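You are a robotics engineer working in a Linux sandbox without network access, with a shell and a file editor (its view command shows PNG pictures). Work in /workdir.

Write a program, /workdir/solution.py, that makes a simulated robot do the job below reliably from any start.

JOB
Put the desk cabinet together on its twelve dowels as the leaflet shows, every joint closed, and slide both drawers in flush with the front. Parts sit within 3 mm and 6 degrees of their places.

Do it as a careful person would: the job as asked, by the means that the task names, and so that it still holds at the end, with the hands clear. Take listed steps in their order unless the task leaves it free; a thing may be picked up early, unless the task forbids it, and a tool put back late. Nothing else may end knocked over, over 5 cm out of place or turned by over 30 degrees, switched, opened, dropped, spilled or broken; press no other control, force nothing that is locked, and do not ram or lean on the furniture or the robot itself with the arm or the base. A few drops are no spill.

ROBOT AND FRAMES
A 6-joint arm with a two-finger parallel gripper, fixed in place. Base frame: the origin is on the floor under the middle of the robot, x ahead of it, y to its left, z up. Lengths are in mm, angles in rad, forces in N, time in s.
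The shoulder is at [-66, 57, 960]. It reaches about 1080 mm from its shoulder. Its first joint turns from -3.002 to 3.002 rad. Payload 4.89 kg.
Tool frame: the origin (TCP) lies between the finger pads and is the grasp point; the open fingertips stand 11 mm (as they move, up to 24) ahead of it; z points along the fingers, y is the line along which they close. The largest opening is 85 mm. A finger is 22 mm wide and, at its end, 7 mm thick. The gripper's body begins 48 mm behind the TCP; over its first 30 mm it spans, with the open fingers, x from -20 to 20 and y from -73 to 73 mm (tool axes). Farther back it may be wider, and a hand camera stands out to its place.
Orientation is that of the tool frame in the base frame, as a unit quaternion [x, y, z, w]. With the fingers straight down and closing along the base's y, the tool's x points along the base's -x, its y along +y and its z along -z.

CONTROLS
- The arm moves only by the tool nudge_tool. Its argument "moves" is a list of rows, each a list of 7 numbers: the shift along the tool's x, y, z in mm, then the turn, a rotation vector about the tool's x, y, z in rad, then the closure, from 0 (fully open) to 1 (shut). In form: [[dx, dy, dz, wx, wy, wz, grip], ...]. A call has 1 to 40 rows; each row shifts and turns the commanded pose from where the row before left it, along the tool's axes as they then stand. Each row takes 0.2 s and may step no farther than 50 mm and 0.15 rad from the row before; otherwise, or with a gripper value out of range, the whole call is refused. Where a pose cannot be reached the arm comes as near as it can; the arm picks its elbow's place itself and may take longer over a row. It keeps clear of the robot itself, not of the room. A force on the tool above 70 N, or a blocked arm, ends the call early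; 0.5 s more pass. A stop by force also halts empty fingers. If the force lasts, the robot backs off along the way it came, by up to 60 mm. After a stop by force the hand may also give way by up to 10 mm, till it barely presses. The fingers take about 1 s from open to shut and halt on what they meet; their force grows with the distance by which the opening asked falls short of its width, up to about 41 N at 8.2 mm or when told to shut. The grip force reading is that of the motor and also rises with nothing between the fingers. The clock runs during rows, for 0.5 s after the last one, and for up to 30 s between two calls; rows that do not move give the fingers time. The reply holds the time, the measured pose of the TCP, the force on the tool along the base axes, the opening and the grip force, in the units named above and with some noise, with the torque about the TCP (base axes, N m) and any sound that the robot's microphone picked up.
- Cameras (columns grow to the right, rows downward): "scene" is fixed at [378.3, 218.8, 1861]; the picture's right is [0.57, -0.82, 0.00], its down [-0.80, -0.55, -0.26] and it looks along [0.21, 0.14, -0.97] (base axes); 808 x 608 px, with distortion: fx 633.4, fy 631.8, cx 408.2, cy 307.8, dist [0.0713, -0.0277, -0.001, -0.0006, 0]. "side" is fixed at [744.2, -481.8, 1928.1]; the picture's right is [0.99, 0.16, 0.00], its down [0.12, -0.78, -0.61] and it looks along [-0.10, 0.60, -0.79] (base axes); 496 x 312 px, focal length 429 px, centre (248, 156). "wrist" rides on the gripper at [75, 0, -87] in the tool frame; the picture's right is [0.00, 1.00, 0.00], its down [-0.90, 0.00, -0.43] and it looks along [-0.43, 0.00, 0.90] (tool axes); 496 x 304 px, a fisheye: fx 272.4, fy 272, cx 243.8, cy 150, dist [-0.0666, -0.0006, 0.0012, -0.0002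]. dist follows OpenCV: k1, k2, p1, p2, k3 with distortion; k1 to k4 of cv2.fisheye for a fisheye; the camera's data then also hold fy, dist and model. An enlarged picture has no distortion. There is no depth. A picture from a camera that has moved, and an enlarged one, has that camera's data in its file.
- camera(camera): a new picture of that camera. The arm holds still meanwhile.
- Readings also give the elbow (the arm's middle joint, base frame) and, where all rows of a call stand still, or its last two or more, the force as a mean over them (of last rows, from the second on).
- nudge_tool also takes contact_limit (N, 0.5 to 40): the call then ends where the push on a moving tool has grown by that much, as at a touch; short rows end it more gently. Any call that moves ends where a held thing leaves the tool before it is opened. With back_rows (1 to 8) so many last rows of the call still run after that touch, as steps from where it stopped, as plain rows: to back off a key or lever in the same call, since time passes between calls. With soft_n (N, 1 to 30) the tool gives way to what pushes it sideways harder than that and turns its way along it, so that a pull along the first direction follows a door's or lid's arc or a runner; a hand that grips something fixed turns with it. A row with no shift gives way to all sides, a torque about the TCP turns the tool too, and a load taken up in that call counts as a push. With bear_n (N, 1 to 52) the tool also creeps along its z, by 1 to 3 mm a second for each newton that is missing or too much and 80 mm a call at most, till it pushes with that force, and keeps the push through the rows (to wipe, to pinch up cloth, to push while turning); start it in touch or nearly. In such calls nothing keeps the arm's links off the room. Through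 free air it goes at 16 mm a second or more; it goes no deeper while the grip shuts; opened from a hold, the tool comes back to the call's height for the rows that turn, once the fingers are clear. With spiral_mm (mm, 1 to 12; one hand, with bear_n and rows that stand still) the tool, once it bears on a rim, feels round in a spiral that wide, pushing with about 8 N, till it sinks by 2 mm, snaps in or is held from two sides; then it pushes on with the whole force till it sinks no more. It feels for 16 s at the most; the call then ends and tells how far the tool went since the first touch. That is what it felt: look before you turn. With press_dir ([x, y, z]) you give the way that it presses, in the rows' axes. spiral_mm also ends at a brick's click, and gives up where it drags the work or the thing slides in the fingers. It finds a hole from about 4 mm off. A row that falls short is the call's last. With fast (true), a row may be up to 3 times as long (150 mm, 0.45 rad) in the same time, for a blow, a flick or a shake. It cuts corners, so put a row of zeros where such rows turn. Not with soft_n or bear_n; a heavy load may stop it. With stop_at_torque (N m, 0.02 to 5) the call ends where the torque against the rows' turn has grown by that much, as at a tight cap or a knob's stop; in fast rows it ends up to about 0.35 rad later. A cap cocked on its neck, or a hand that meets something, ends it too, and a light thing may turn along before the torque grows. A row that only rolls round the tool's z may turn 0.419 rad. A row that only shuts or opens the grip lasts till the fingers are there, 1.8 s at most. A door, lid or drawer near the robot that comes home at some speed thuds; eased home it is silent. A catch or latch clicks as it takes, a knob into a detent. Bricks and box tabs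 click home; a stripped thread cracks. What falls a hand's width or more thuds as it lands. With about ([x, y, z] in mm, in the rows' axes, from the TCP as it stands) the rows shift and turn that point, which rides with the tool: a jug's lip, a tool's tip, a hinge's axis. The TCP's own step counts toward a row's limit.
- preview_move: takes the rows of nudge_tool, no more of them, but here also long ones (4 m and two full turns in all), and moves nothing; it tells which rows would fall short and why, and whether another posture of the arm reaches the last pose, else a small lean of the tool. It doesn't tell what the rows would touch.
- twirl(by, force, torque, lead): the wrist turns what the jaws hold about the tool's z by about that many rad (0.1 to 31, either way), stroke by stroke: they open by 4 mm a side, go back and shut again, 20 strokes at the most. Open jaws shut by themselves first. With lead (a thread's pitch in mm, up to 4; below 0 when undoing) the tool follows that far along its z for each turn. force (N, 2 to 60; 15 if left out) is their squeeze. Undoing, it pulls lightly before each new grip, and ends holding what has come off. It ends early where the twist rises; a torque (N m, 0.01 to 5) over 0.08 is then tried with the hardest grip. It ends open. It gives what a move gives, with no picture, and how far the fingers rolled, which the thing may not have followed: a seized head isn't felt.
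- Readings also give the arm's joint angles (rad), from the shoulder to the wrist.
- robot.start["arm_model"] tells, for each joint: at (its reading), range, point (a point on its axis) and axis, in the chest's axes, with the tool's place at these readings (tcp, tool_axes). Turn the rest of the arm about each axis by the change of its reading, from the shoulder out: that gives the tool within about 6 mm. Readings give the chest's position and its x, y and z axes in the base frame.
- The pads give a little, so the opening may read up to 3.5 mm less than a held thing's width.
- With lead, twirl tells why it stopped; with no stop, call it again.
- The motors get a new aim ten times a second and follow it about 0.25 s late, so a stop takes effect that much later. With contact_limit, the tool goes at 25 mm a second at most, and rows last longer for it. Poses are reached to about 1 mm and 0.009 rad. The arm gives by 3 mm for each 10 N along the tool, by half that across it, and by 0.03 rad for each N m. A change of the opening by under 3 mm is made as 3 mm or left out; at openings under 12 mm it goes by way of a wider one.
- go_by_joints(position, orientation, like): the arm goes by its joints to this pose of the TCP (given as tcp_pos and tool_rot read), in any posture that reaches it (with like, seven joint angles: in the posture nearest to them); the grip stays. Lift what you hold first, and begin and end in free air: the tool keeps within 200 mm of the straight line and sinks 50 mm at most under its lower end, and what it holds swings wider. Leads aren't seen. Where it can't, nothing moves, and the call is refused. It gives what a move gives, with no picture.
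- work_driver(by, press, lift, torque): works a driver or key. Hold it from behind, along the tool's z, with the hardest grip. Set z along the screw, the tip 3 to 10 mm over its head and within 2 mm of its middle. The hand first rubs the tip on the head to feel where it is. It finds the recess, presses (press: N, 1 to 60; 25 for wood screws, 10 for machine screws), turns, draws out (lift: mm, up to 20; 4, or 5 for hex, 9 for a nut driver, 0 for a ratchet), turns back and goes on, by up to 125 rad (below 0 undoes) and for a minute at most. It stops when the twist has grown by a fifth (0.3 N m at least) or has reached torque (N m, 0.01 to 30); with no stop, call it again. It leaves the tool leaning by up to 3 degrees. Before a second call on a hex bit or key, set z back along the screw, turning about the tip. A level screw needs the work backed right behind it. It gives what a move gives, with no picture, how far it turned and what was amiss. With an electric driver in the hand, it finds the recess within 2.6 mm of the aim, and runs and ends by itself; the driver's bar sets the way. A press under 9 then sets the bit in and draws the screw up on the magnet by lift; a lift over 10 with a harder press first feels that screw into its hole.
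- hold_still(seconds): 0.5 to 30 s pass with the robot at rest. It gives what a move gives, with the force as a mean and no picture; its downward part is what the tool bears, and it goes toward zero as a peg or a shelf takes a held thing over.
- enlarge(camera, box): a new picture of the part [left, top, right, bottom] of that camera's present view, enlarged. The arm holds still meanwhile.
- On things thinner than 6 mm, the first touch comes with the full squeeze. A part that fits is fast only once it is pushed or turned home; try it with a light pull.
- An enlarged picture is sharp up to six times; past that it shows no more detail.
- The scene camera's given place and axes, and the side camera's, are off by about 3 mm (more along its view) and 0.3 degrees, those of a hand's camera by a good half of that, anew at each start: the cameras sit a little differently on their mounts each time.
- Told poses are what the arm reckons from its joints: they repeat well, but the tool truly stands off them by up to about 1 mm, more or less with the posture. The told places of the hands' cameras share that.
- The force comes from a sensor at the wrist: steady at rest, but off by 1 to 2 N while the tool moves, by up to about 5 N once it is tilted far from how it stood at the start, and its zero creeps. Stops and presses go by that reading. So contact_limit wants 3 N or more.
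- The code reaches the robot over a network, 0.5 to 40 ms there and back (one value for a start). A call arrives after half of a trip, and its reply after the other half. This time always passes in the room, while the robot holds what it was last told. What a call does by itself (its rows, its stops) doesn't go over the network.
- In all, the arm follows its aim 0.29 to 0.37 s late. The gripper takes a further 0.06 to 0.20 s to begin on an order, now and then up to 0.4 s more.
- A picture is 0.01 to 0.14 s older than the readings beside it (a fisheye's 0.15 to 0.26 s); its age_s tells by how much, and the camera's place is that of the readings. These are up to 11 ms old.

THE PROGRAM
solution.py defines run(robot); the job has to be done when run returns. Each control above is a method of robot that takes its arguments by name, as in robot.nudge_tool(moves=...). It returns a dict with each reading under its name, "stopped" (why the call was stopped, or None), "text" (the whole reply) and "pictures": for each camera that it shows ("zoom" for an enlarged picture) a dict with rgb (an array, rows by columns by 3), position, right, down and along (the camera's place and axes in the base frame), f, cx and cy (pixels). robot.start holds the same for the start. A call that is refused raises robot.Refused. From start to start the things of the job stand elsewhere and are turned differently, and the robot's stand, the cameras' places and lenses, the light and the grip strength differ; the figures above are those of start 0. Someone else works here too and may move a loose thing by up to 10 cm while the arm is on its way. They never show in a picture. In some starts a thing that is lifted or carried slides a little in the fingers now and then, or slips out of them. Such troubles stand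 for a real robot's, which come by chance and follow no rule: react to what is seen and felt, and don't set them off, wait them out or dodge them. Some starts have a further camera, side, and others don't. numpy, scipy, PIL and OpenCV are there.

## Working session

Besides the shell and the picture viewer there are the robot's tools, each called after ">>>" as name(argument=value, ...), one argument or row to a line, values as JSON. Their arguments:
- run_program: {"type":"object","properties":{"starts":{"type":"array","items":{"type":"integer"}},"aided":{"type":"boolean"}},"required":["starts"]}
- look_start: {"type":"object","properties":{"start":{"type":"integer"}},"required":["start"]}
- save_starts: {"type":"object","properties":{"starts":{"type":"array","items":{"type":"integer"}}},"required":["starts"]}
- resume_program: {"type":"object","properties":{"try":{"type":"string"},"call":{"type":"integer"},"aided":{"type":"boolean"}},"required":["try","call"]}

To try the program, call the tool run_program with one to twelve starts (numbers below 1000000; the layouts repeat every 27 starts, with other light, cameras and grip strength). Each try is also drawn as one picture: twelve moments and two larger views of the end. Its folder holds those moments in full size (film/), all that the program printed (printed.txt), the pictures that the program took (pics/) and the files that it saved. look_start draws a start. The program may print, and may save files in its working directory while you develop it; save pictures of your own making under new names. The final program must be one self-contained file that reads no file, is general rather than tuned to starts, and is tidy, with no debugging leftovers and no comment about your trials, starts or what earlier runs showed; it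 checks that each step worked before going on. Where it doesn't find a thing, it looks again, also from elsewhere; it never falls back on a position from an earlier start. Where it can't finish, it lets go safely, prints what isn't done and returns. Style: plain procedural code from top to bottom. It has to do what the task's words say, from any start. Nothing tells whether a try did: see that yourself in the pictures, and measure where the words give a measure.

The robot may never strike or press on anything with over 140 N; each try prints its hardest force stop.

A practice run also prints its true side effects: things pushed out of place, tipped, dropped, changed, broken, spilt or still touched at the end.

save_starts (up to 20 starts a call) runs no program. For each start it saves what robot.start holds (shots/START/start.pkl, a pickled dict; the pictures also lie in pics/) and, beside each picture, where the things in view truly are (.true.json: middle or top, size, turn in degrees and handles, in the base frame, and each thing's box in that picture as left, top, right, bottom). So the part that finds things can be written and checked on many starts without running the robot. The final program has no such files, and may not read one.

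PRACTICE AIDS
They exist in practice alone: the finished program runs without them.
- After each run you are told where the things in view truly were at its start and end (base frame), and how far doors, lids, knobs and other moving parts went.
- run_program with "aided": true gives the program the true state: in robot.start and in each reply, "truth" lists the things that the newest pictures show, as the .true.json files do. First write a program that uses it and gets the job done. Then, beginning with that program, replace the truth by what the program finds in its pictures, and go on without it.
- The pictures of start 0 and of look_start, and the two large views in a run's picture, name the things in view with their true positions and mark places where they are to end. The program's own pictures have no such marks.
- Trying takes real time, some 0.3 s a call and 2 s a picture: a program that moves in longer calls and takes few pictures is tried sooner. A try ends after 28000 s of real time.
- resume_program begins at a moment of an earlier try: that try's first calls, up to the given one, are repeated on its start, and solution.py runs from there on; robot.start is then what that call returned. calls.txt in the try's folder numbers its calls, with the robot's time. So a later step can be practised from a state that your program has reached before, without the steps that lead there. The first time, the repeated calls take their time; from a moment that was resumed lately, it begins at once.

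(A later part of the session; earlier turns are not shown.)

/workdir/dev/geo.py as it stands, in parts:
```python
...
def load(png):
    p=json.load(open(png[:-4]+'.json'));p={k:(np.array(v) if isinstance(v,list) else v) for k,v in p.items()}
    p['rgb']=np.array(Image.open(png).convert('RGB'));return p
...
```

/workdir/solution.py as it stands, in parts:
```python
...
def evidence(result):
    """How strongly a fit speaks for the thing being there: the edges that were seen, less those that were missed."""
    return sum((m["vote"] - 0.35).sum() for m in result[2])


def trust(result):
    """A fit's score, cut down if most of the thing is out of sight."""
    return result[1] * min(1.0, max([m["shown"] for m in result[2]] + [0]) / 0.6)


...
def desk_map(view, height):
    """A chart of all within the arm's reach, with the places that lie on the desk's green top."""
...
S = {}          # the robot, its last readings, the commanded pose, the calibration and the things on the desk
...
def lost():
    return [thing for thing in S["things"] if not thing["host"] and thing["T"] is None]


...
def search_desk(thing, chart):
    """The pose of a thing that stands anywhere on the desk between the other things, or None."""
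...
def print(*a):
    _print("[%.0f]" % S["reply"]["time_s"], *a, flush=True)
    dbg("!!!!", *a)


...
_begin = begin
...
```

```bash
cd /workdir/dev; cat > sv3.py <<'E'
"""sv3.py PART(0/1) : finder on all saved starts -> /tmp/sv3_PART.pkl"""
import pickle, sys, time, os
exec(compile(open('/workdir/solution.py').read(),'/workdir/solution.py','exec'))
def dbg(*a): pass
def scene_view(p=None): return S["overview"]
_fit=fit
def fit(*a):
    r=_fit(*a); FITS.append((r[0],trust(r),evidence(r))); return r
R_={}
for s in sorted(map(int,os.listdir('/workdir/shots')))[int(sys.argv[1])::2]:
    st=pickle.load(open('/workdir/shots/%d/start.pkl'%s,'rb'))
    class R: start=st
    _begin(R); S["chart"]=desk_map(S["overview"],740.)
    R_[s]=[]
    for t in lost():
        FITS=[]; t["T"]=search_desk(t,S["chart"]); R_[s].append((t["name"].split()[0],t["T"],FITS))
pickle.dump(R_,open('/tmp/sv3_%s.pkl'%sys.argv[1],'wb'))
E
cat > sv4.py <<'E'
import pickle,numpy as np,math
R={}
for k in (0,1): R.update(pickle.load(open('/tmp/sv3_%d.pkl'%k,'rb')))
per=dict(leaflet=360,base=180,drawer=180)
def same(n,A,B):
    if A is None or B is None: return False
    d=math.degrees(math.atan2(A[1,0],A[0,0])-math.atan2(B[1,0],B[0,0])); p=per.get(n,180)
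    return np.linalg.norm((A-B)[:2,3])<32 and abs((d+p/2)%p-p/2)<6
stat={}
for s in sorted(R):
    mates=[m for m in R if m%27==s%27 and m!=s]
    good=lambda n,T: sum(any(n==n2 and same(n,T,T2) for n2,T2,_ in R[m]) for m in mates)>=len(mates)/2
    for n,T,F in R[s]:
        if not good(n,T): print(s,s%27,n,None if T is None else T[:2,3].round(),[(good(n,f[0]),round(f[1],2),round(f[2])) for f in F])
        for f in F[:3]: stat.setdefault((n,good(n,f[0])),[]).append(f[1:])
for k in sorted(stat): a=np.array(stat[k]); print(k,len(a),np.percentile(a[:,0],[0,5,50,95,100]).round(2),np.percentile(a[:,1],[0,5,50,95,100]).round())
print(len(R))
E
export OMP_NUM_THREADS=1; time (python3 sv3.py 0 & python3 sv3.py 1; wait); python3 sv4.py
```

```text
Still running in the background as job /tmp/bash_jobs.1000/3b5c3cfed419 (pid 9811).
```

```bash
cat /tmp/bash_jobs.1000/3b5c3cfed419/std*
```

```text
real	11m29.750s
user	22m21.761s
sys	0m7.908s
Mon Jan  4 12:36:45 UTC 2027
5 5 leaflet [735. 543.] [(True, 0.99, 57), (False, 0.0, 0), (False, 0.99, 3), (False, 0.99, 3), (False, 0.3, -5)]
5 5 top None [(True, np.float64(0.34), 69), (True, np.float64(0.26), 16), (False, np.float64(0.25), 1)]
5 5 base None [(False, np.float64(0.27), 22), (False, 0.46, 56), (False, 0.51, 72), (False, 0.5, 69), (False, 0.5, 71)]
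5 5 dowel None [(False, 0.43, 68), (False, 0.37, 8), (False, 0.4, 41)]
25 25 base None [(True, 0.52, 85), (False, 0.46, 52), (False, 0.46, 53), (True, 0.52, 84), (True, 0.41, 32)]
41 14 leaflet [945. 698.] [(True, 0.99, 61), (False, 1.0, 21), (False, 0.0, 0), (False, 1.0, 21), (False, 0.49, 12)]
43 16 upright None [(False, 0.35, -1), (False, 0.38, 8), (False, 0.39, 9)]
68 14 leaflet [751. 440.] [(True, 0.99, 64), (False, 0.0, 0), (False, 1.0, 20), (False, 1.0, 20), (False, 0.36, 1)]
68 14 base [895. 763.] [(False, 0.58, 105), (False, 0.49, 66), (False, 0.51, 79), (False, 0.59, 111), (False, 0.57, 102)]
68 14 drawer None [(False, 0.36, 3), (False, 0.48, 53), (False, 0.5, 68), (False, 0.5, 69), (False, 0.46, 45)]
68 14 upright None [(False, 0.44, 21), (False, np.float64(0.13), -2), (False, 0.34, -2)]
70 16 leaflet [1164.  -34.] [(True, 0.97, 59), (False, 0.98, 18), (False, 0.67, 28), (False, 0.99, 18), (False, 0.76, 37)]
1080 0 leaflet [574. 536.] [(True, 0.98, 58), (False, 0.99, 20), (False, 0.66, 26), (False, 0.99, 20), (False, 0.29, -6)]
1080 0 base None [(False, 0.4, 19), (False, 0.29, -24), (False, 0.33, -8), (False, 0.4, 22), (False, 0.42, 28)]
1080 0 upright None [(False, 0.5, 29), (False, np.float64(0.38), 6), (True, 0.43, 19)]
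1086 6 leaflet [1163.  -34.] [(False, 0.87, 17), (True, 0.86, 49), (False, 0.81, 34), (False, 0.87, 17), (False, 0.87, 36)]
1086 6 rack None [(False, 0.36, 7), (False, 0.4, 18), (False, 0.43, 38)]
1091 11 upright None [(False, 0.35, -1), (False, 0.32, -8), (False, 0.33, -4)]
1118 11 base None [(False, 0.0, 0), (True, 0.5, 72), (False, 0.0, 0), (True, 0.5, 71), (True, 0.52, 84)]
1165 4 upright None [(False, 0.0, 0), (False, 0.49, 34), (False, 0.0, 0)]
1172 11 leaflet [1163.  -97.] [(True, 0.98, 61), (False, 1.0, 3), (False, 0.63, 25), (False, 1.0, 3), (False, 0.81, 39)]
1172 11 drawer [939. 633.] [(False, 0.44, 34), (False, 0.53, 79), (False, 0.56, 93), (False, 0.58, 102), (False, 0.48, 52)]
('base', False) 301 [0.   0.   0.51 0.58 0.68] [-24.   0.  74. 105. 156.]
('base', True) 182 [0.35 0.51 0.9  0.95 0.97] [ -1.  74. 254. 288. 296.]
('dowel', False) 318 [0.37 0.53 0.62 0.69 0.75] [  8. 103. 223. 301. 346.]
('dowel', True) 165 [0.55 0.76 0.85 0.9  0.92] [134. 239. 399. 494. 507.]
('drawer', False) 242 [0.   0.08 0.47 0.58 0.66] [-27.  -1.  46.  96. 135.]
('drawer', True) 724 [0.36 0.45 0.88 0.95 0.98] [  2.  39. 209. 245. 278.]
('leaflet', False) 320 [0.   0.   0.64 0.89 1.  ] [-4.  0. 18. 39. 46.]
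('leaflet', True) 163 [0.66 0.96 0.99 0.99 1.  ] [29. 54. 61. 64. 68.]
('rack', False) 267 [0.   0.32 0.44 0.55 0.72] [-27.  -8.  38.  83. 198.]
('rack', True) 216 [0.39 0.55 0.85 0.93 0.95] [ 18.  80. 223. 285. 295.]
('top', False) 107 [0.25 0.5  0.57 0.63 0.68] [  1.  79. 121. 152. 167.]
('top', True) 376 [0.26 0.54 0.67 0.93 0.97] [ 16. 103. 163. 306. 329.]
('upright', False) 437 [0.   0.   0.45 0.56 0.78] [-18.  -1.  22.  47. 106.]
('upright', True) 1012 [0.38 0.6  0.87 0.93 0.96] [  5.  49. 108. 138. 147.]
161
```

```bash
cd /workdir; ls; ls dev; wc -l dev/*.py
```

```text
dev
dev_old1
dev_old10
dev_old11
dev_old2
dev_old3
dev_old4
dev_old5
dev_old6
dev_old7
dev_old8
dev_old9
mont.py
pics
runs
shots
show.py
sol_033.py
sol_041.py
sol_045.py
sol_048.py
solution.py
start0
a_head.py
b_vision.py
build.py
c_motion.py
cal7.pkl
cases.py
col.py
d_world.py
devlib.py
dims.py
dims2.py
drawland.py
drop_cfg.py
drops_DOWEL.pkl
drops_DRAWER.pkl
drops_PANEL.pkl
drops_TOP.pkl
drops_UPRIGHT.pkl
e_task.py
ed.py
endchk.py
evalfit.py
f_run.py
flush.py
geo.py
hand.py
ins.py
layouts.pkl
leaf.py
lean.py
m0.txt
m1.txt
mkdrops.py
offdrop.py
offjit.py
offland.py
offmap.py
offplan.py
offrand.py
offshove.py
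offtip.py
phys.py
plan_draw.py
r0.txt
r1.txt
res.py
resume.txt
spread.py
sv.py
sv2.py
sv3.py
sv4.py
t1.py
t2.py
t3.py
t4.py
t5.py
t6.py
t_at.py
t_drag.py
t_drop.py
t_gap.py
t_size.py
t_slid.py
t_touch.py
x1.py
x2.py
x3.py
x4.py
x5.py
x6.py
x7.py
y1.py
y2.py
z_dbg.py
    89 dev/a_head.py
   385 dev/b_vision.py
     8 dev/build.py
   311 dev/c_motion.py
    30 dev/cases.py
    24 dev/col.py
   514 dev/d_world.py
    18 dev/devlib.py
    64 dev/dims.py
    19 dev/dims2.py
    19 dev/drawland.py
     1 dev/drop_cfg.py
   719 dev/e_task.py
     3 dev/ed.py
     9 dev/endchk.py
    35 dev/evalfit.py
   358 dev/f_run.py
    27 dev/flush.py
    19 dev/geo.py
    12 dev/hand.py
    18 dev/ins.py
    18 dev/leaf.py
    26 dev/lean.py
    37 dev/mkdrops.py
    20 dev/offdrop.py
    11 dev/offjit.py
    40 dev/offland.py
    16 dev/offmap.py
    62 dev/offplan.py
    80 dev/offrand.py
    27 dev/offshove.py
    29 dev/offtip.py
    48 dev/phys.py
    24 dev/plan_draw.py
     9 dev/res.py
     6 dev/spread.py
    19 dev/sv.py
    17 dev/sv2.py
    17 dev/sv3.py
    17 dev/sv4.py
    38 dev/t1.py
     1 dev/t2.py
    29 dev/t3.py
    13 dev/t4.py
    12 dev/t5.py
    12 dev/t6.py
    41 dev/t_at.py
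     4 dev/t_drag.py
    57 dev/t_drop.py
     9 dev/t_gap.py
    38 dev/t_size.py
    10 dev/t_slid.py
    31 dev/t_touch.py
    49 dev/x1.py
    31 dev/x2.py
   105 dev/x3.py
    78 dev/x4.py
    29 dev/x5.py
    12 dev/x6.py
    18 dev/x7.py
    13 dev/y1.py
     4 dev/y2.py
   130 dev/z_dbg.py
  3969 total
```

```bash
cd /workdir; cat dev/d_world.py
```

```text
# ---------------------------------------------------------------- the things on the desk
# A thing is a dict with its name, shape and pose T. One that sits in another (its host) or in the hand has its pose there as seat.
# A thing that is lost has no pose, only a trail: the places where it was last, or over which it was carried.
# If the hand itself left it somewhere, it also has the pose that was meant for it.

ROUGH = [5, 5, 2, 0.002, 0.002, 0.1]       # slacks for a fit: on the desk at an unknown height,
FLAT = [5, 5, 0.4, 0.002, 0.002, 0.1]      # on the measured desk,
PLAY = [1, 1, 0.3, 0.004, 0.004, 0.02]     # in a seat,
FREE = [5, 5, 5, 0.1, 0.1, 0.1]            # and lying anyhow
PATCH = 190.0                              # half the side of a patch of the desk that is searched in one picture


def add_thing(name, shape, host=None, seat=None):
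    S["things"].append(dict(name=name, shape=shape, T=None, trail=None, meant=None, host=host, seat=seat))


def named(name):
    return next(thing for thing in S["things"] if thing["name"] == name)


def guests(host):
    return [thing for thing in S["things"] if thing["host"] == host["name"]]


def held():
    return next((thing for thing in S["things"] if thing["host"] == "hand"), None)


def lost():
    return [thing for thing in S["things"] if not thing["host"] and thing["T"] is None]


def pose_of(thing):
    if thing["host"] == "hand":
        return S["tool"] @ thing["seat"]
    if not thing["host"]:
        return thing["T"]
    T = pose_of(named(thing["host"]))
    return None if T is None else T @ thing["seat"]


def known(thing):
    if pose_of(thing) is None:
        raise Trouble("the %s was not found" % thing["name"])
    return pose_of(thing)


def lose(thing, why, meant=None):
    """Forgets where the thing is, so that the next survey searches for it. Gives the trouble to raise."""
    here = pose_of(thing)[:3, 3]
    before = thing["T"][:3, 3] if thing is held() else here
    trail = np.linspace(here, before, 1 + round(np.linalg.norm((here - before)[:2]) / PATCH))
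    thing.update(trail=trail * [1, 1, 0] + [0, 0, S["desk"]], meant=meant, host=None, T=None)
    return Trouble("the %s %s" % (thing["name"], why))


def whole(host, but=()):
    """The shape of a thing together with what sits in it."""
    inside = [guest for guest in guests(host) if not any(guest is other for other in but)]
    seats = [guest["seat"][:3, 3] for guest in inside]
    even = all(any(np.linalg.norm(p * [-1, -1, 1] - q) < 3 for q in seats) for p in seats)
    return dict(joined([(host["shape"], np.eye(4))] + [(guest["shape"], guest["seat"]) for guest in inside]),
                period=host["shape"]["period"] if even else 2 * math.pi)


def bodies(but=(), grow=0.0):
    """The bodies of all things whose place is known, but for the given ones and what sits in them."""
    left_out = [thing["name"] for thing in but if thing]
    return [body for thing in S["things"] if thing["name"] not in left_out and thing["host"] not in left_out and pose_of(thing) is not None
            for body in solids(thing["shape"], pose_of(thing), grow)]


def in_the_way(thing):
    """The bodies that may hide the thing."""
    return bodies([thing, held()]) + (solids(whole(held()), pose_of(held()), 2) if held() else [])


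def desk_body():
    return [(shift(z=S["desk"]), np.array([330.0, -800, -50]), np.array([1500.0, 1300, 0]))]


def extent(thing, margin=0.0):
    return corners(solids(whole(thing), pose_of(thing), margin))


def middle_of(shape, T):
    box = corners(solids(shape, np.eye(4)))
    return at(T, (box.min(0) + box.max(0)) / 2)


def points_on(shape, T, pitch):
    return np.concatenate([at(place, surface([(lo, hi)], pitch)) for place, lo, hi in solids(shape, T)])


def rests_of(shape):
    return [step(rest) for rest in shape.get("rests", [STANDING])]


def flips_of(shape):
    return [about(middle_of(shape, np.eye(4)), math.pi * np.array(axis)) for axis in shape.get("flips", [])]


def rest_of(thing):
    """The number of the rest that comes nearest to how the thing lies."""
    return int(np.argmin([tilt_of(known(thing) @ inv(rest)) for rest in rests_of(thing["shape"])]))


def neighbours(thing, having):
    """The other things on the desk whose shapes have that entry."""
    return [other for other in S["things"] if other is not thing and not other["host"] and other["T"] is not None and having in other["shape"]]


def clearance_map(taken, rim=15):
    """For each place of the desk's chart: how far it lies, seen from above, from the bodies and from a rim along the desk's edge."""
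    chart = S["chart"]
    free = ~covered(chart, taken) & ndimage.binary_erosion(chart["desk"], iterations=round(rim / chart["cell"]))
    return cv2.distanceTransform(free.astype(np.uint8), cv2.DIST_L2, 5) * chart["cell"]


# ---------------------------------------------------------------- getting about

def ways_round(goal, height):
    """Routes to the goal, from the handiest on. A load goes over the desk, and round open drawers, as far as it can."""
    low = [route(S["aim"], goal, height + extra, radius) for extra, radius in ((0, 850), (0, 820), (15, 790), (15, 760), (40, 720))]
    if held():
        drawers = [body for other in neighbours(held(), "tips") if other["shape"] is DRAWER for body in solids(DRAWER, other["T"], 10)]
        clearance = clearance_map(drawers, 40)
        low.sort(key=lambda legs: sum(max(0, 30 - read_off(S["chart"], clearance, T[:3, 3])) for T in legs[1]) // 30)
    return low + [route(S["aim"], goal, height + 130, 720)]


def travel(goal, rest=3):
    """Goes to the goal over the top of everything on the desk, and clear of the leaflet."""
    load = held()
    points = np.concatenate([skin(85)[::7]] + ([points_on(whole(load), load["seat"], 25)] if load else []))
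    tops = [corners([body])[:, 2].max() for body in bodies([load, named("leaflet")])]
    tops += [S["desk"] + 75] + [S["desk"] + 135 for _ in lost()]
    between = [tool_at(q) for q in np.linspace(posture(S["aim"]), posture(goal), 7)]
    height = max(tops) + 18 + max([T[2, 3] - at(T, points)[:, 2].min() for T in between] + [fingertip(0)])
    others = bodies([load])
    for up, across, down in ways_round(goal, height):
        if all(gap(at(T, points), others) > 12 and gap(arm_balls(T), others, 62.0) > 0 for T in across[::2]):
            break
    if S["adrift"]:
        move([S["aim"]] + up + across, rest=1)
        anchor(S["aim"])
        up = across = []
    move(up + across + down, rest=rest)
    if np.linalg.norm((S["tool"] - goal)[:3, 3]) > 8:
        raise Trouble("the arm did not get to where it was sent")


def park():
    """Swings the arm out of the scene camera's sight of the desk."""
    eye = S["overview"]["T"][:3, 3]
    spots = np.array([[x, y, S["desk"]] for x in range(350, 1200, 60) for y in range(-250, 950, 60) if x + 0.9 * y > 680], float)
    rays = unit(spots - eye)
    now = posture(S["aim"])
    options = []
    for swing in (-1.3, -1.0, 1.3, 1.6):
        T = tool_at(np.array([swing, 400, 290, 0, 0, now[5] if held() else 0]))
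        clearance = np.linalg.norm(np.cross((arm_balls(T) - eye)[:, None], rays[None]), axis=2).min()
        options.append((min(clearance, 130) - 10 * abs(swing - now[0]), T))
    travel(max(options, key=lambda option: option[0])[1])


def view_of(point, yaw, far):
    """Goes to where the wrist camera sees the point from that far, looking towards yaw or nearly so."""
    others = bodies([held()]) + desk_body()
    load = points_on(whole(held()), held()["seat"], 15) if held() else np.zeros((1, 3))
    for more, turn, lean in itertools.product((0, 60, 130), (0, 0.35, -0.35, 0.8, -0.8), (0.25, 0)):
        T = viewpoint(point, yaw + turn, lean, far + more)
        if reachable(T) and min(hand_gap(T, S["opening"], others), gap(at(T, load), others)) > 15:
            return travel(T)
    raise Trouble("the hand finds no room to look")


# ---------------------------------------------------------------- finding things

LEANS = [(0, 0, 0)] + [(a * x, a * y, 0) for a in (0.25, 0.5, 0.75) for x, y in ((1, 0), (-1, 0), (0, 1), (0, -1))]


def search_desk(thing, chart):
    """The pose of a thing that stands anywhere on the desk between the other things, or None."""
    shape, others = whole(thing), bodies([thing])
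    found = candidates(chart, shape, chart["desk"] & ~covered(chart, bodies([thing], 6)), 3)
    best = max((fit([chart["view"]], shape, T, ROUGH, (6, 6, 0, 0, 0, 0.08), others) for _, T in found), key=trust)
    T = best[0]
    if shape["period"] > math.pi:
        view = scene_view(corners(solids(shape, T, 15)))
        T = max((fit([view], shape, T @ pose(yaw=yaw), ROUGH, (6, 6, 0, 0, 0, 0.05), others) for yaw in (0, math.pi)), key=trust)[0]
    dbg("  found", thing["name"], T[:3, 3], round(math.degrees(yaw_of(T))), round(best[1], 2), round(trust(best), 2)) #dbg
    return pose(np.r_[T[:2, 3], S["desk"]], yaw_of(T)) if trust(best) > 0.55 else None


def pass_over_known(view):
    """Marks the edges in a picture that the hand and the known things account for, so that a search passes them over."""
    fresh = np.ones(view["img"].shape[:2], np.float32)
    blanks = view["hand"] + (solids(whole(held()), pose_of(held()), 2) if held() else [])
    for thing in S["things"]:
        if thing["host"] or thing["T"] is None:
            continue
        if thing["shape"] is LEAFLET:
            blanks = blanks + solids(LEAFLET, thing["T"], 4)
        for m in fit_along(pose(thing["T"][:3, 3]), [view], whole(thing), thing["T"], ROUGH, None, bodies([thing]))[2]:
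            halves = m["normal"][:, ::-1] * [1, -1] * 2.2 * m["scale"]
            ends = np.round(np.stack([m["uv"] - halves, m["uv"] + halves], 1)).astype(np.int32)
            cv2.polylines(fresh, list(ends), False, 0, int(2 + 1.2 * m["scale"]))
    for box in (corners([body]) for body in blanks):
        if at(inv(view["T"]), box)[:, 2].min() > 5:
            cv2.fillConvexPoly(fresh, cv2.convexHull(np.round(project(view, box)).astype(np.int32)), 0)
    return dict(view, fresh=fresh)


def sight_axes(view, point):
    """A frame at the point whose z runs to the camera."""
    z = unit(view["T"][:3, 3] - point)
    x = unit(np.cross(Y, z))
    return pose(point, R=np.stack([x, np.cross(z, x), z], 1))


def on_top(shape, T, view, others):
    """The pose moved along the line of sight until it is neither in the other things nor mostly behind them."""
    eye, points = view["T"][:3, 3], points_on(shape, T, 8)
    way = unit(eye - middle_of(shape, T))
    for far in range(0, 130, 4):
        if gap(points + far * way, others) > -4 and hidden(eye, points + far * way, others).mean() < 0.6:
            return pose(far * way) @ T
    return T


def guesses(thing, view, spot):
    """How a lost thing may lie round the spot, going by one picture. Each guess has its evidence and its line of sight."""
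    shape, others = whole(thing), bodies([thing])
    chart = chart_of(view, S["desk"], spot - PATCH, spot + PATCH, 1.5, view["T"][:3, 3] - spot)
    free = read_off(S["chart"], S["chart"]["desk"], np.stack([chart["x"], chart["y"]], -1))
    rough = []
    for rest, lean in itertools.product(rests_of(thing["shape"]), LEANS if "rests" in thing["shape"] else LEANS[:1]):
        lie = step([0, 0, 0, *lean]) @ rest
        lie = raised(lie, corners(solids(shape, rest))[:, 2].min() - corners(solids(shape, lie))[:, 2].min())
        found = candidates(chart, dict(joined([(shape, lie)]), period=shape["period"]), free, 1 if any(lean) else 3)
        rough += [(merit * (1 if any(lean) else 1.2), T @ lie) for merit, T in found if merit > 0]
    rough = [T for _, T in sorted(rough, key=lambda pair: -pair[0])[:12]]
    rough += [T @ pose(yaw=math.pi) for T in rough[:2] if shape["period"] > math.pi]
    fits = []
    for T in rough:
        for start in (T, on_top(shape, T, view, others)):
            fits.append(fit_along(sight_axes(view, middle_of(shape, start)), [view], shape, start, FREE, (3, 3, 0, 0, 0, 0.05), others))
    fits = sorted((result for result in fits if trust(result) > 0.4), key=evidence, reverse=True) #dbg
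    for r in fits[:3]: dbg("    guess", thing["name"], middle_of(shape, r[0]), r[0][2, :3] * 100, round(r[1], 2), round(trust(r), 2), round(evidence(r))) #dbg
    dbg_fit("guess " + thing["name"], view, [(shape, r[0]) for r in fits[:1]], others) #dbg
    return [dict(T=result[0], evidence=evidence(result), axes=sight_axes(view, middle_of(shape, result[0]))) for result in fits if trust(result) > 0.4]


def right_way_up(shape, T):
    """The same pose of the shape, flipped to come nearest to one of its rests."""
    T = min((T @ flip for flip in [np.eye(4)] + flips_of(shape)), key=lambda T: min(tilt_of(T @ inv(rest)) for rest in rests_of(shape)))
    x = unit(np.cross(UP, T[:3, 2]) + [1e-6, 0, 0])
    return pose(T[:3, 3], R=np.stack([x, np.cross(T[:3, 2], x), T[:3, 2]], 1)) if shape is DOWEL else T


def levelled(thing, T):
    """The pose near T in which the thing lies exactly in one of its rests, on whatever is beneath it."""
    shape = thing["shape"]
    middle, floor = middle_of(shape, T), S["desk"]
    for body in bodies([thing, held()]):
        top = corners([body])[:, 2].max()
        if floor < top < middle[2] + 1 and gap(np.r_[middle[:2], top - 1][None], [body]) < 0:
            floor = top
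    rest = min(rests_of(shape), key=lambda rest: tilt_of(T @ inv(rest)))
    return pose(np.r_[middle[:2], floor], yaw_of(T @ inv(rest))) @ pose(-middle_of(shape, rest) * [1, 1, 0]) @ rest


def fit_rack(rack, T, views):
    """Fits the rack by itself from near T, and then its panels, which can slide along their slots and lean in them.

    Gives the fit of the whole. If that is good, the panels keep their new seats."""
    others, panels = in_the_way(rack), guests(rack)
    seats = [panel["seat"] for panel in panels]

    def hiding(but=None):
        return others + [body for panel in panels if panel is not but for body in solids(PANEL, T @ panel["seat"], 1)]

    def fit_in_slot(panel):
        slot = T @ pose(RACK_SEATS[int(panel["seat"][1, 3] > 0)])
        lean = math.atan(panel["seat"][2, 1] / panel["seat"][1, 1])
        starts = [slot @ step([0, 0, 0, turn - lean, 0, 0]) @ inv(slot) @ T @ panel["seat"] for turn in (0, -RACK_PLAY, RACK_PLAY)]
        slack, span, front = [5, 0.5, 0.3, 0.02, 0.004, 0.004], (28, 0, 0, 0.02, 0, 0), hiding(panel) + solids(RACK, T)
        seen, score, matches = max((fit_along(slot, views, PANEL, start, slack, span, front) for start in starts), key=evidence)
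        dbg("    in rack", panel["name"], (inv(T) @ seen @ inv(panel["seat"]))[:3, 3], 1000 * turn_of(inv(T) @ seen @ inv(panel["seat"])), round(score, 2)) #dbg
        if score > 0.5:
            panel["seat"] = inv(T) @ seen
        return score > 0.45 or not matches

    for span in ((16, 16, 0, 0, 0, 0.1), None):
        alone = fit(views, RACK, T, PLAY, span, hiding())
        T = alone[0]
        missing = [panel for panel in panels if not fit_in_slot(panel)]
    dbg("    rack alone", round(trust(alone), 2), round(evidence(alone))) #dbg
    if len(missing) == 1 and trust(alone) > 0.72 and evidence(alone) > 35 * len(views):
        missing[0].update(host=None, T=T @ missing[0]["seat"])
        raise lose(missing[0], "is not in the rack")
    result = fit(views, whole(rack), T, FLAT, None, others)
    if result[1] < 0.6:
        for panel, seat in zip(panels, seats):
            panel["seat"] = seat
    return result


def inspect(thing, guessed):
    """Looks from two sides at the place of these guesses. Gives how far the best fit can be trusted, and its pose."""
    shape, others = whole(thing), in_the_way(thing)
    spot = guessed[0]["axes"][:3, 3]
    views = []
    for turn in (0.9, -0.9):
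        thing["T"] = guessed[0]["T"]
        try:
            view_of(spot, bearing(spot) + turn, 250)
        finally:
            thing["T"] = None
        views.append(pass_over_known(wrist_view(corners(solids(shape, guessed[0]["T"], 28)))))
    fits = []
    for guess in guessed[:8]:
        result = [guess["T"]]
        for span in ((4, 4, 22, 0, 0, 0), (1.5, 1.5, 3, 0.12, 0.12, 0.04), None):
            result = fit_along(pose(middle_of(shape, result[0]), R=guess["axes"][:3, :3]), views, shape, result[0], FREE, span, others)
        fits.append(result)
    best = max(fits, key=evidence)
    if thing["shape"] is RACK and guests(thing) and trust(best) < 0.75:
        best = max(best, fit_rack(thing, pose(np.r_[best[0][:2, 3], S["desk"]], yaw_of(best[0])), views), key=trust)
        shape = whole(thing)
    dbg("    inspected", thing["name"], middle_of(shape, best[0]), best[0][2, :3] * 100, round(best[1], 2), round(trust(best), 2), [round(evidence(r)) for r in fits]) #dbg
    for view in views: dbg_fit("inspect " + thing["name"], view, [(shape, best[0])], others) #dbg
    T = right_way_up(thing["shape"], best[0])
    level, box = levelled(thing, T), corners(solids(shape, np.eye(4)))
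    flat = fit_along(pose(level[:3, 3]), views, shape, level, FLAT, (3, 3, 0, 0, 0, 0.08), others)
    dbg("    level", middle_of(shape, flat[0]), round(flat[1], 2), round(trust(flat), 2), round(evidence(flat)), round(np.abs(at(level, box) - at(T, box)).max(), 1)) #dbg
    sure = max(trust(result) * min(1.0, evidence(result) / 28) for result in (flat, best))
    if evidence(flat) > 0.85 * evidence(best) > 0:
        return sure, levelled(thing, flat[0])
    return sure, level if np.abs(at(level, box) - at(T, box)).max() < 2.2 else T


def hunt(thing):
    """Searches for a lost thing where it was left, then patch by patch, first along its trail, with both cameras."""
    if thing["meant"] is not None:
        middle = middle_of(thing["shape"], thing["meant"])
        sure, T = inspect(thing, [dict(T=about(middle, 0.6 * np.array(lean)) @ thing["meant"], axes=pose(middle)) for lean in LEANS[:5]])
        if sure > 0.48:
            return T
    desk = np.array([(x, y, S["desk"]) for x in range(350, 1200, 240) for y in range(-450, 1000, 240)], float)
    desk = desk[read_off(S["chart"], ndimage.binary_dilation(S["chart"]["desk"], iterations=20), desk)]
    best = (0.55 if S["troubles"] < 3 else 0.45, None)
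    for spots, close in itertools.product([desk] if thing["trail"] is None else [thing["trail"], desk], (False, True)):
        if overdue():
            break
        guessed = []
        if not close:
            park()
        for spot in spots:
            patch = spot + np.array([(x, y, 0) for x in (-150, 150) for y in (-150, 150)])
            if close:
                view_of(spot, bearing(spot), 360)
            guessed += guesses(thing, pass_over_known(wrist_view(patch) if close else scene_view(patch)), spot)
        guessed.sort(key=lambda guess: -guess["evidence"])
        for _ in range(min(len(guessed), 4, 1 + len(spots))):
            near = [np.linalg.norm((guess["axes"] - guessed[0]["axes"])[:3, 3]) < 45 for guess in guessed]
            if guessed:
                best = max(best, inspect(thing, list(itertools.compress(guessed, near))), key=lambda found: found[0])
            if best[0] > (0.6 if close else 0.7):
                return best[1]
            guessed = [guess for guess, tried in zip(guessed, near) if not tried]
    return best[1]


def still_there(thing, view):
    result = fit_along(pose(thing["T"][:3, 3]), [view], whole(thing), thing["T"], ROUGH, (4, 4, 0, 0, 0, 0.03), bodies([thing]))
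    dbg("  check", thing["name"], result[0][:3, 3] - thing["T"][:3, 3], round(result[1], 2)) #dbg
    return result[1] > 0.6 or all(m["shown"] < 0.25 for m in result[2])


def survey():
    """Searches for the things that are lost, and for those that a scene picture shows to have moved.

    A lost thing may lie on another and hide it, so the others are judged only once it is found."""
    park()
    S["overview"] = view = scene_view()
    S["chart"] = desk_map(view, S["desk"])
    placed = [thing for thing in S["things"] if not thing["host"] and thing["T"] is not None]
    doubtful = [(thing, scene_view(extent(thing, 25))) for thing in placed if not still_there(thing, view)]
    for thing in lost():
        if thing["trail"] is None:
            thing["T"] = search_desk(thing, S["chart"])
    for thing in lost():
        thing["T"] = hunt(thing)
    moved = [thing for thing, close in doubtful if not still_there(thing, view) and not still_there(thing, close)]
    for thing in moved:
        lose(thing, "has moved")
    for thing in lost() if moved else []:
        thing["T"] = hunt(thing)


def calibrate():
    """Looks at the base from several sides and solves for the wrist camera's true mount and the desk's height."""
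    base = named("base")
    rough = T = known(base)
    sights = []
    for yaw, lean, far in [(0, 0.5, 270), (1.3, 0.3, 300), (2.4, 0, 270), (0.6, 0, 300), (-1.3, 0.3, 300), (-2.6, 0, 270)]:
        travel(viewpoint(at(T, (0, 0, BASE_TOP)), bearing(T[:3, 3]) + yaw, lean, far))
        view = wrist_view(corners(solids(BASE, T, 14)))
        seen, score, matches = fit([view], BASE, T, [5, 5, 5, 0.02, 0.02, 0.1], (14, 14, 6, 0, 0, 0.03), bodies([base]))
        dbg("cal", seen[:3, 3], turn_of(seen) * 1000, round(score, 2)) #dbg
        if score < 0.65 or np.linalg.norm(seen[:2, 3] - T[:2, 3]) > (12 if sights else 20):
            base.update(T=None, trail=None)
            raise Trouble("the base is not where it was seen")
        sights += matches
        T = pose(seen[:3, 3], yaw_of(seen))

    def misfit(x):
        place = T @ step([x[0], x[1], x[2], 0, 0, x[3]])
        errors = [x[4:] / np.repeat([0.7, 0.0012], 3)]
        for m in sights:
            view = dict(m["view"], T=m["view"]["T"] @ step(x[4:]))
            errors.append(np.sqrt(m["vote"]) * dot(project(view, at(place, m["P"])) - m["uv"], m["normal"]))
        return np.concatenate(errors)

    x = optimize.least_squares(misfit, np.zeros(10), x_scale="jac").x
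    if np.sqrt(np.mean(misfit(x) ** 2)) > 1.2:
        base.update(T=None, trail=None)
        raise Trouble("the pictures of the base do not agree")
    base["T"] = T @ step([x[0], x[1], x[2], 0, 0, x[3]])
    S.update(mount=step(x[4:]), desk=base["T"][2, 3], scene_error=pose(base["T"][:3, 3] - rough[:3, 3]))
    for thing in S["things"]:
        if thing["T"] is not None and thing is not base:
            thing["T"] = S["scene_error"] @ thing["T"]
    dbg("calibrated", base["T"][:3, 3], math.degrees(yaw_of(base["T"])), x[4:7], x[7:] * 1000, "rms", np.sqrt(np.mean(misfit(x) ** 2))) #dbg


def look(thing):
    """Corrects, by a wrist picture from here, the pose of a thing on the desk. Gives the picture."""
    view = wrist_view(extent(thing, 14))
    shifty = [guest for guest in guests(thing) if "tips" in thing["shape"] or thing["shape"] is BASE and guest["shape"] in (PANEL, DRAWER)]
    shape = whole(thing, shifty)
    others = in_the_way(thing) + [body for guest in shifty for body in solids(guest["shape"], pose_of(guest), 1)]
    score = -1.0
    for span, gain in ((None, 0), ((4, 4, 0, 0, 0, 0.03), 0.03), ((24, 24, 0, 0, 0, 0.2), 0.08)):
        if score + 2.5 * gain < 1:
            tried = fit_along(pose(np.r_[thing["T"][:2, 3], S["desk"]]), [view], shape, thing["T"], FLAT, span, others)
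            dbg("  look", thing["name"], tried[0][:3, 3] - thing["T"][:3, 3], round(1000 * yaw_of(tried[0] @ inv(thing["T"]))), round(tried[1], 2)) #dbg
            if tried[1] > score + gain:
                T, score, _ = tried
    if thing["shape"] is RACK and guests(thing) and score < 0.72:
        T, score = max((T, score), fit_rack(thing, thing["T"], [view])[:2], key=lambda found: found[1])
        shape = whole(thing) #dbg
        dbg("  rack and panels", T[:3, 3] - thing["T"][:3, 3], round(score, 2)) #dbg
    dbg_fit(thing["name"], view, [(shape, T)], others) #dbg
    if score < (0.5 if shifty and "tips" in thing["shape"] else 0.58):
        raise lose(thing, "is not where it was seen")
    thing["T"] = pose(np.r_[T[:2, 3], thing["T"][2, 3]], yaw_of(T @ inv(thing["T"]))) @ pose(R=thing["T"][:3, :3])
    return view


def look_in_seat(thing, view, slack=PLAY, span=(2, 2, 0, 0, 0, 0.03)):
    """Corrects the pose of a thing in its host by a picture. Tells whether the picture shows it there."""
    T, score, _ = fit([view], thing["shape"], pose_of(thing), slack, span, in_the_way(thing))
    dbg("  seat", thing["name"], (inv(pose_of(thing)) @ T)[:3, 3], 1000 * turn_of(inv(pose_of(thing)) @ T), round(score, 2)) #dbg
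    if score > 0.5:
        change = inv(named(thing["host"])["T"]) @ T @ inv(thing["seat"])
        for part in [thing] + [other for other in guests(named(thing["host"])) if other.get("stands on") == thing["name"]]:
            part["seat"] = change @ part["seat"]
    return score > 0.5


def look_at_parts(host, parts, view, span=(2, 2, 0, 0, 0, 0.03)):
    """Corrects by a picture how the host itself stands, and then these parts, which have play in it."""
    others = in_the_way(host) + [body for guest in guests(host) for body in solids(guest["shape"], pose_of(guest))]
    T, score, _ = fit([view], host["shape"], host["T"], PLAY, None, others)
    dbg("  base alone", (inv(host["T"]) @ T)[:3, 3], round(1000 * yaw_of(inv(host["T"]) @ T)), round(score, 2)) #dbg
    if score > 0.5:
        host["T"] = pose(np.r_[T[:2, 3], S["desk"]], yaw_of(T))
    for part in parts:
        look_in_seat(part, view, span=span)


def edge_on(thing):
    """Whether the held thing is a panel between the pads, of which the wrist camera sees only the edges."""
    return thing["shape"] is PANEL and thing["grip"]["width"] < 10


def look_in_hand(least=0.7):
    """Corrects how the held thing sits in the fingers; it may have slid along the pads or turned between them.

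    Gives False for a panel that seems to have done so, by a score under the least; a picture of its edges does not tell how."""
    thing = held()
    view = wrist_view(extent(thing, 10))
    T, closing = view["tool"] @ thing["seat"], view["tool"][:3, 1]
    level = unit(np.cross(UP, closing))
    pads = pose(at(view["tool"], (0, 0, 12)), R=np.stack([level, closing, np.cross(level, closing)], 1))
    shape, across = (HELD_DOWEL, 0) if thing["shape"] is DOWEL else (HELD_PANEL, 0) if edge_on(thing) else (whole(thing), 1)
    sag = 0.02 if thing["shape"] is DRAWER else 0.004
    score = -1.0
    for slide, swing, gain in ((0, 0, 0), (26, 0.02, 0.05), (9, 0.25, 0.06), (26, 0.6, 0.15))[:1 if edge_on(thing) else 4]:
        if score + 2.5 * gain < 1:
            slack = [0.1 + 2 * across, 0.3, 2, sag, 0.05, 0.004] if slide else [0.1 + 0.3 * across, 0.3, 0.4, sag, 0.01, 0.004]
            tried = fit_along(pads, [view], shape, T, slack, ((4 + 20 * swing) * across, 0, slide, 0, swing, 0) if slide else None, bodies([thing]))
            dbg("  in hand", thing["name"], (inv(pads) @ tried[0] @ inv(T) @ pads)[:3, 3], 1000 * turn_of(inv(pads) @ tried[0] @ inv(T) @ pads), round(tried[1], 2)) #dbg
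            if tried[1] > score + 1.6 * gain:
                seen, score, _ = tried
    dbg_fit("held " + thing["name"], view, [(shape, seen)], bodies([thing])) #dbg
    if score > 0.45:
        thing["seat"] = inv(view["tool"]) @ seen
    return score > least or not edge_on(thing)
```

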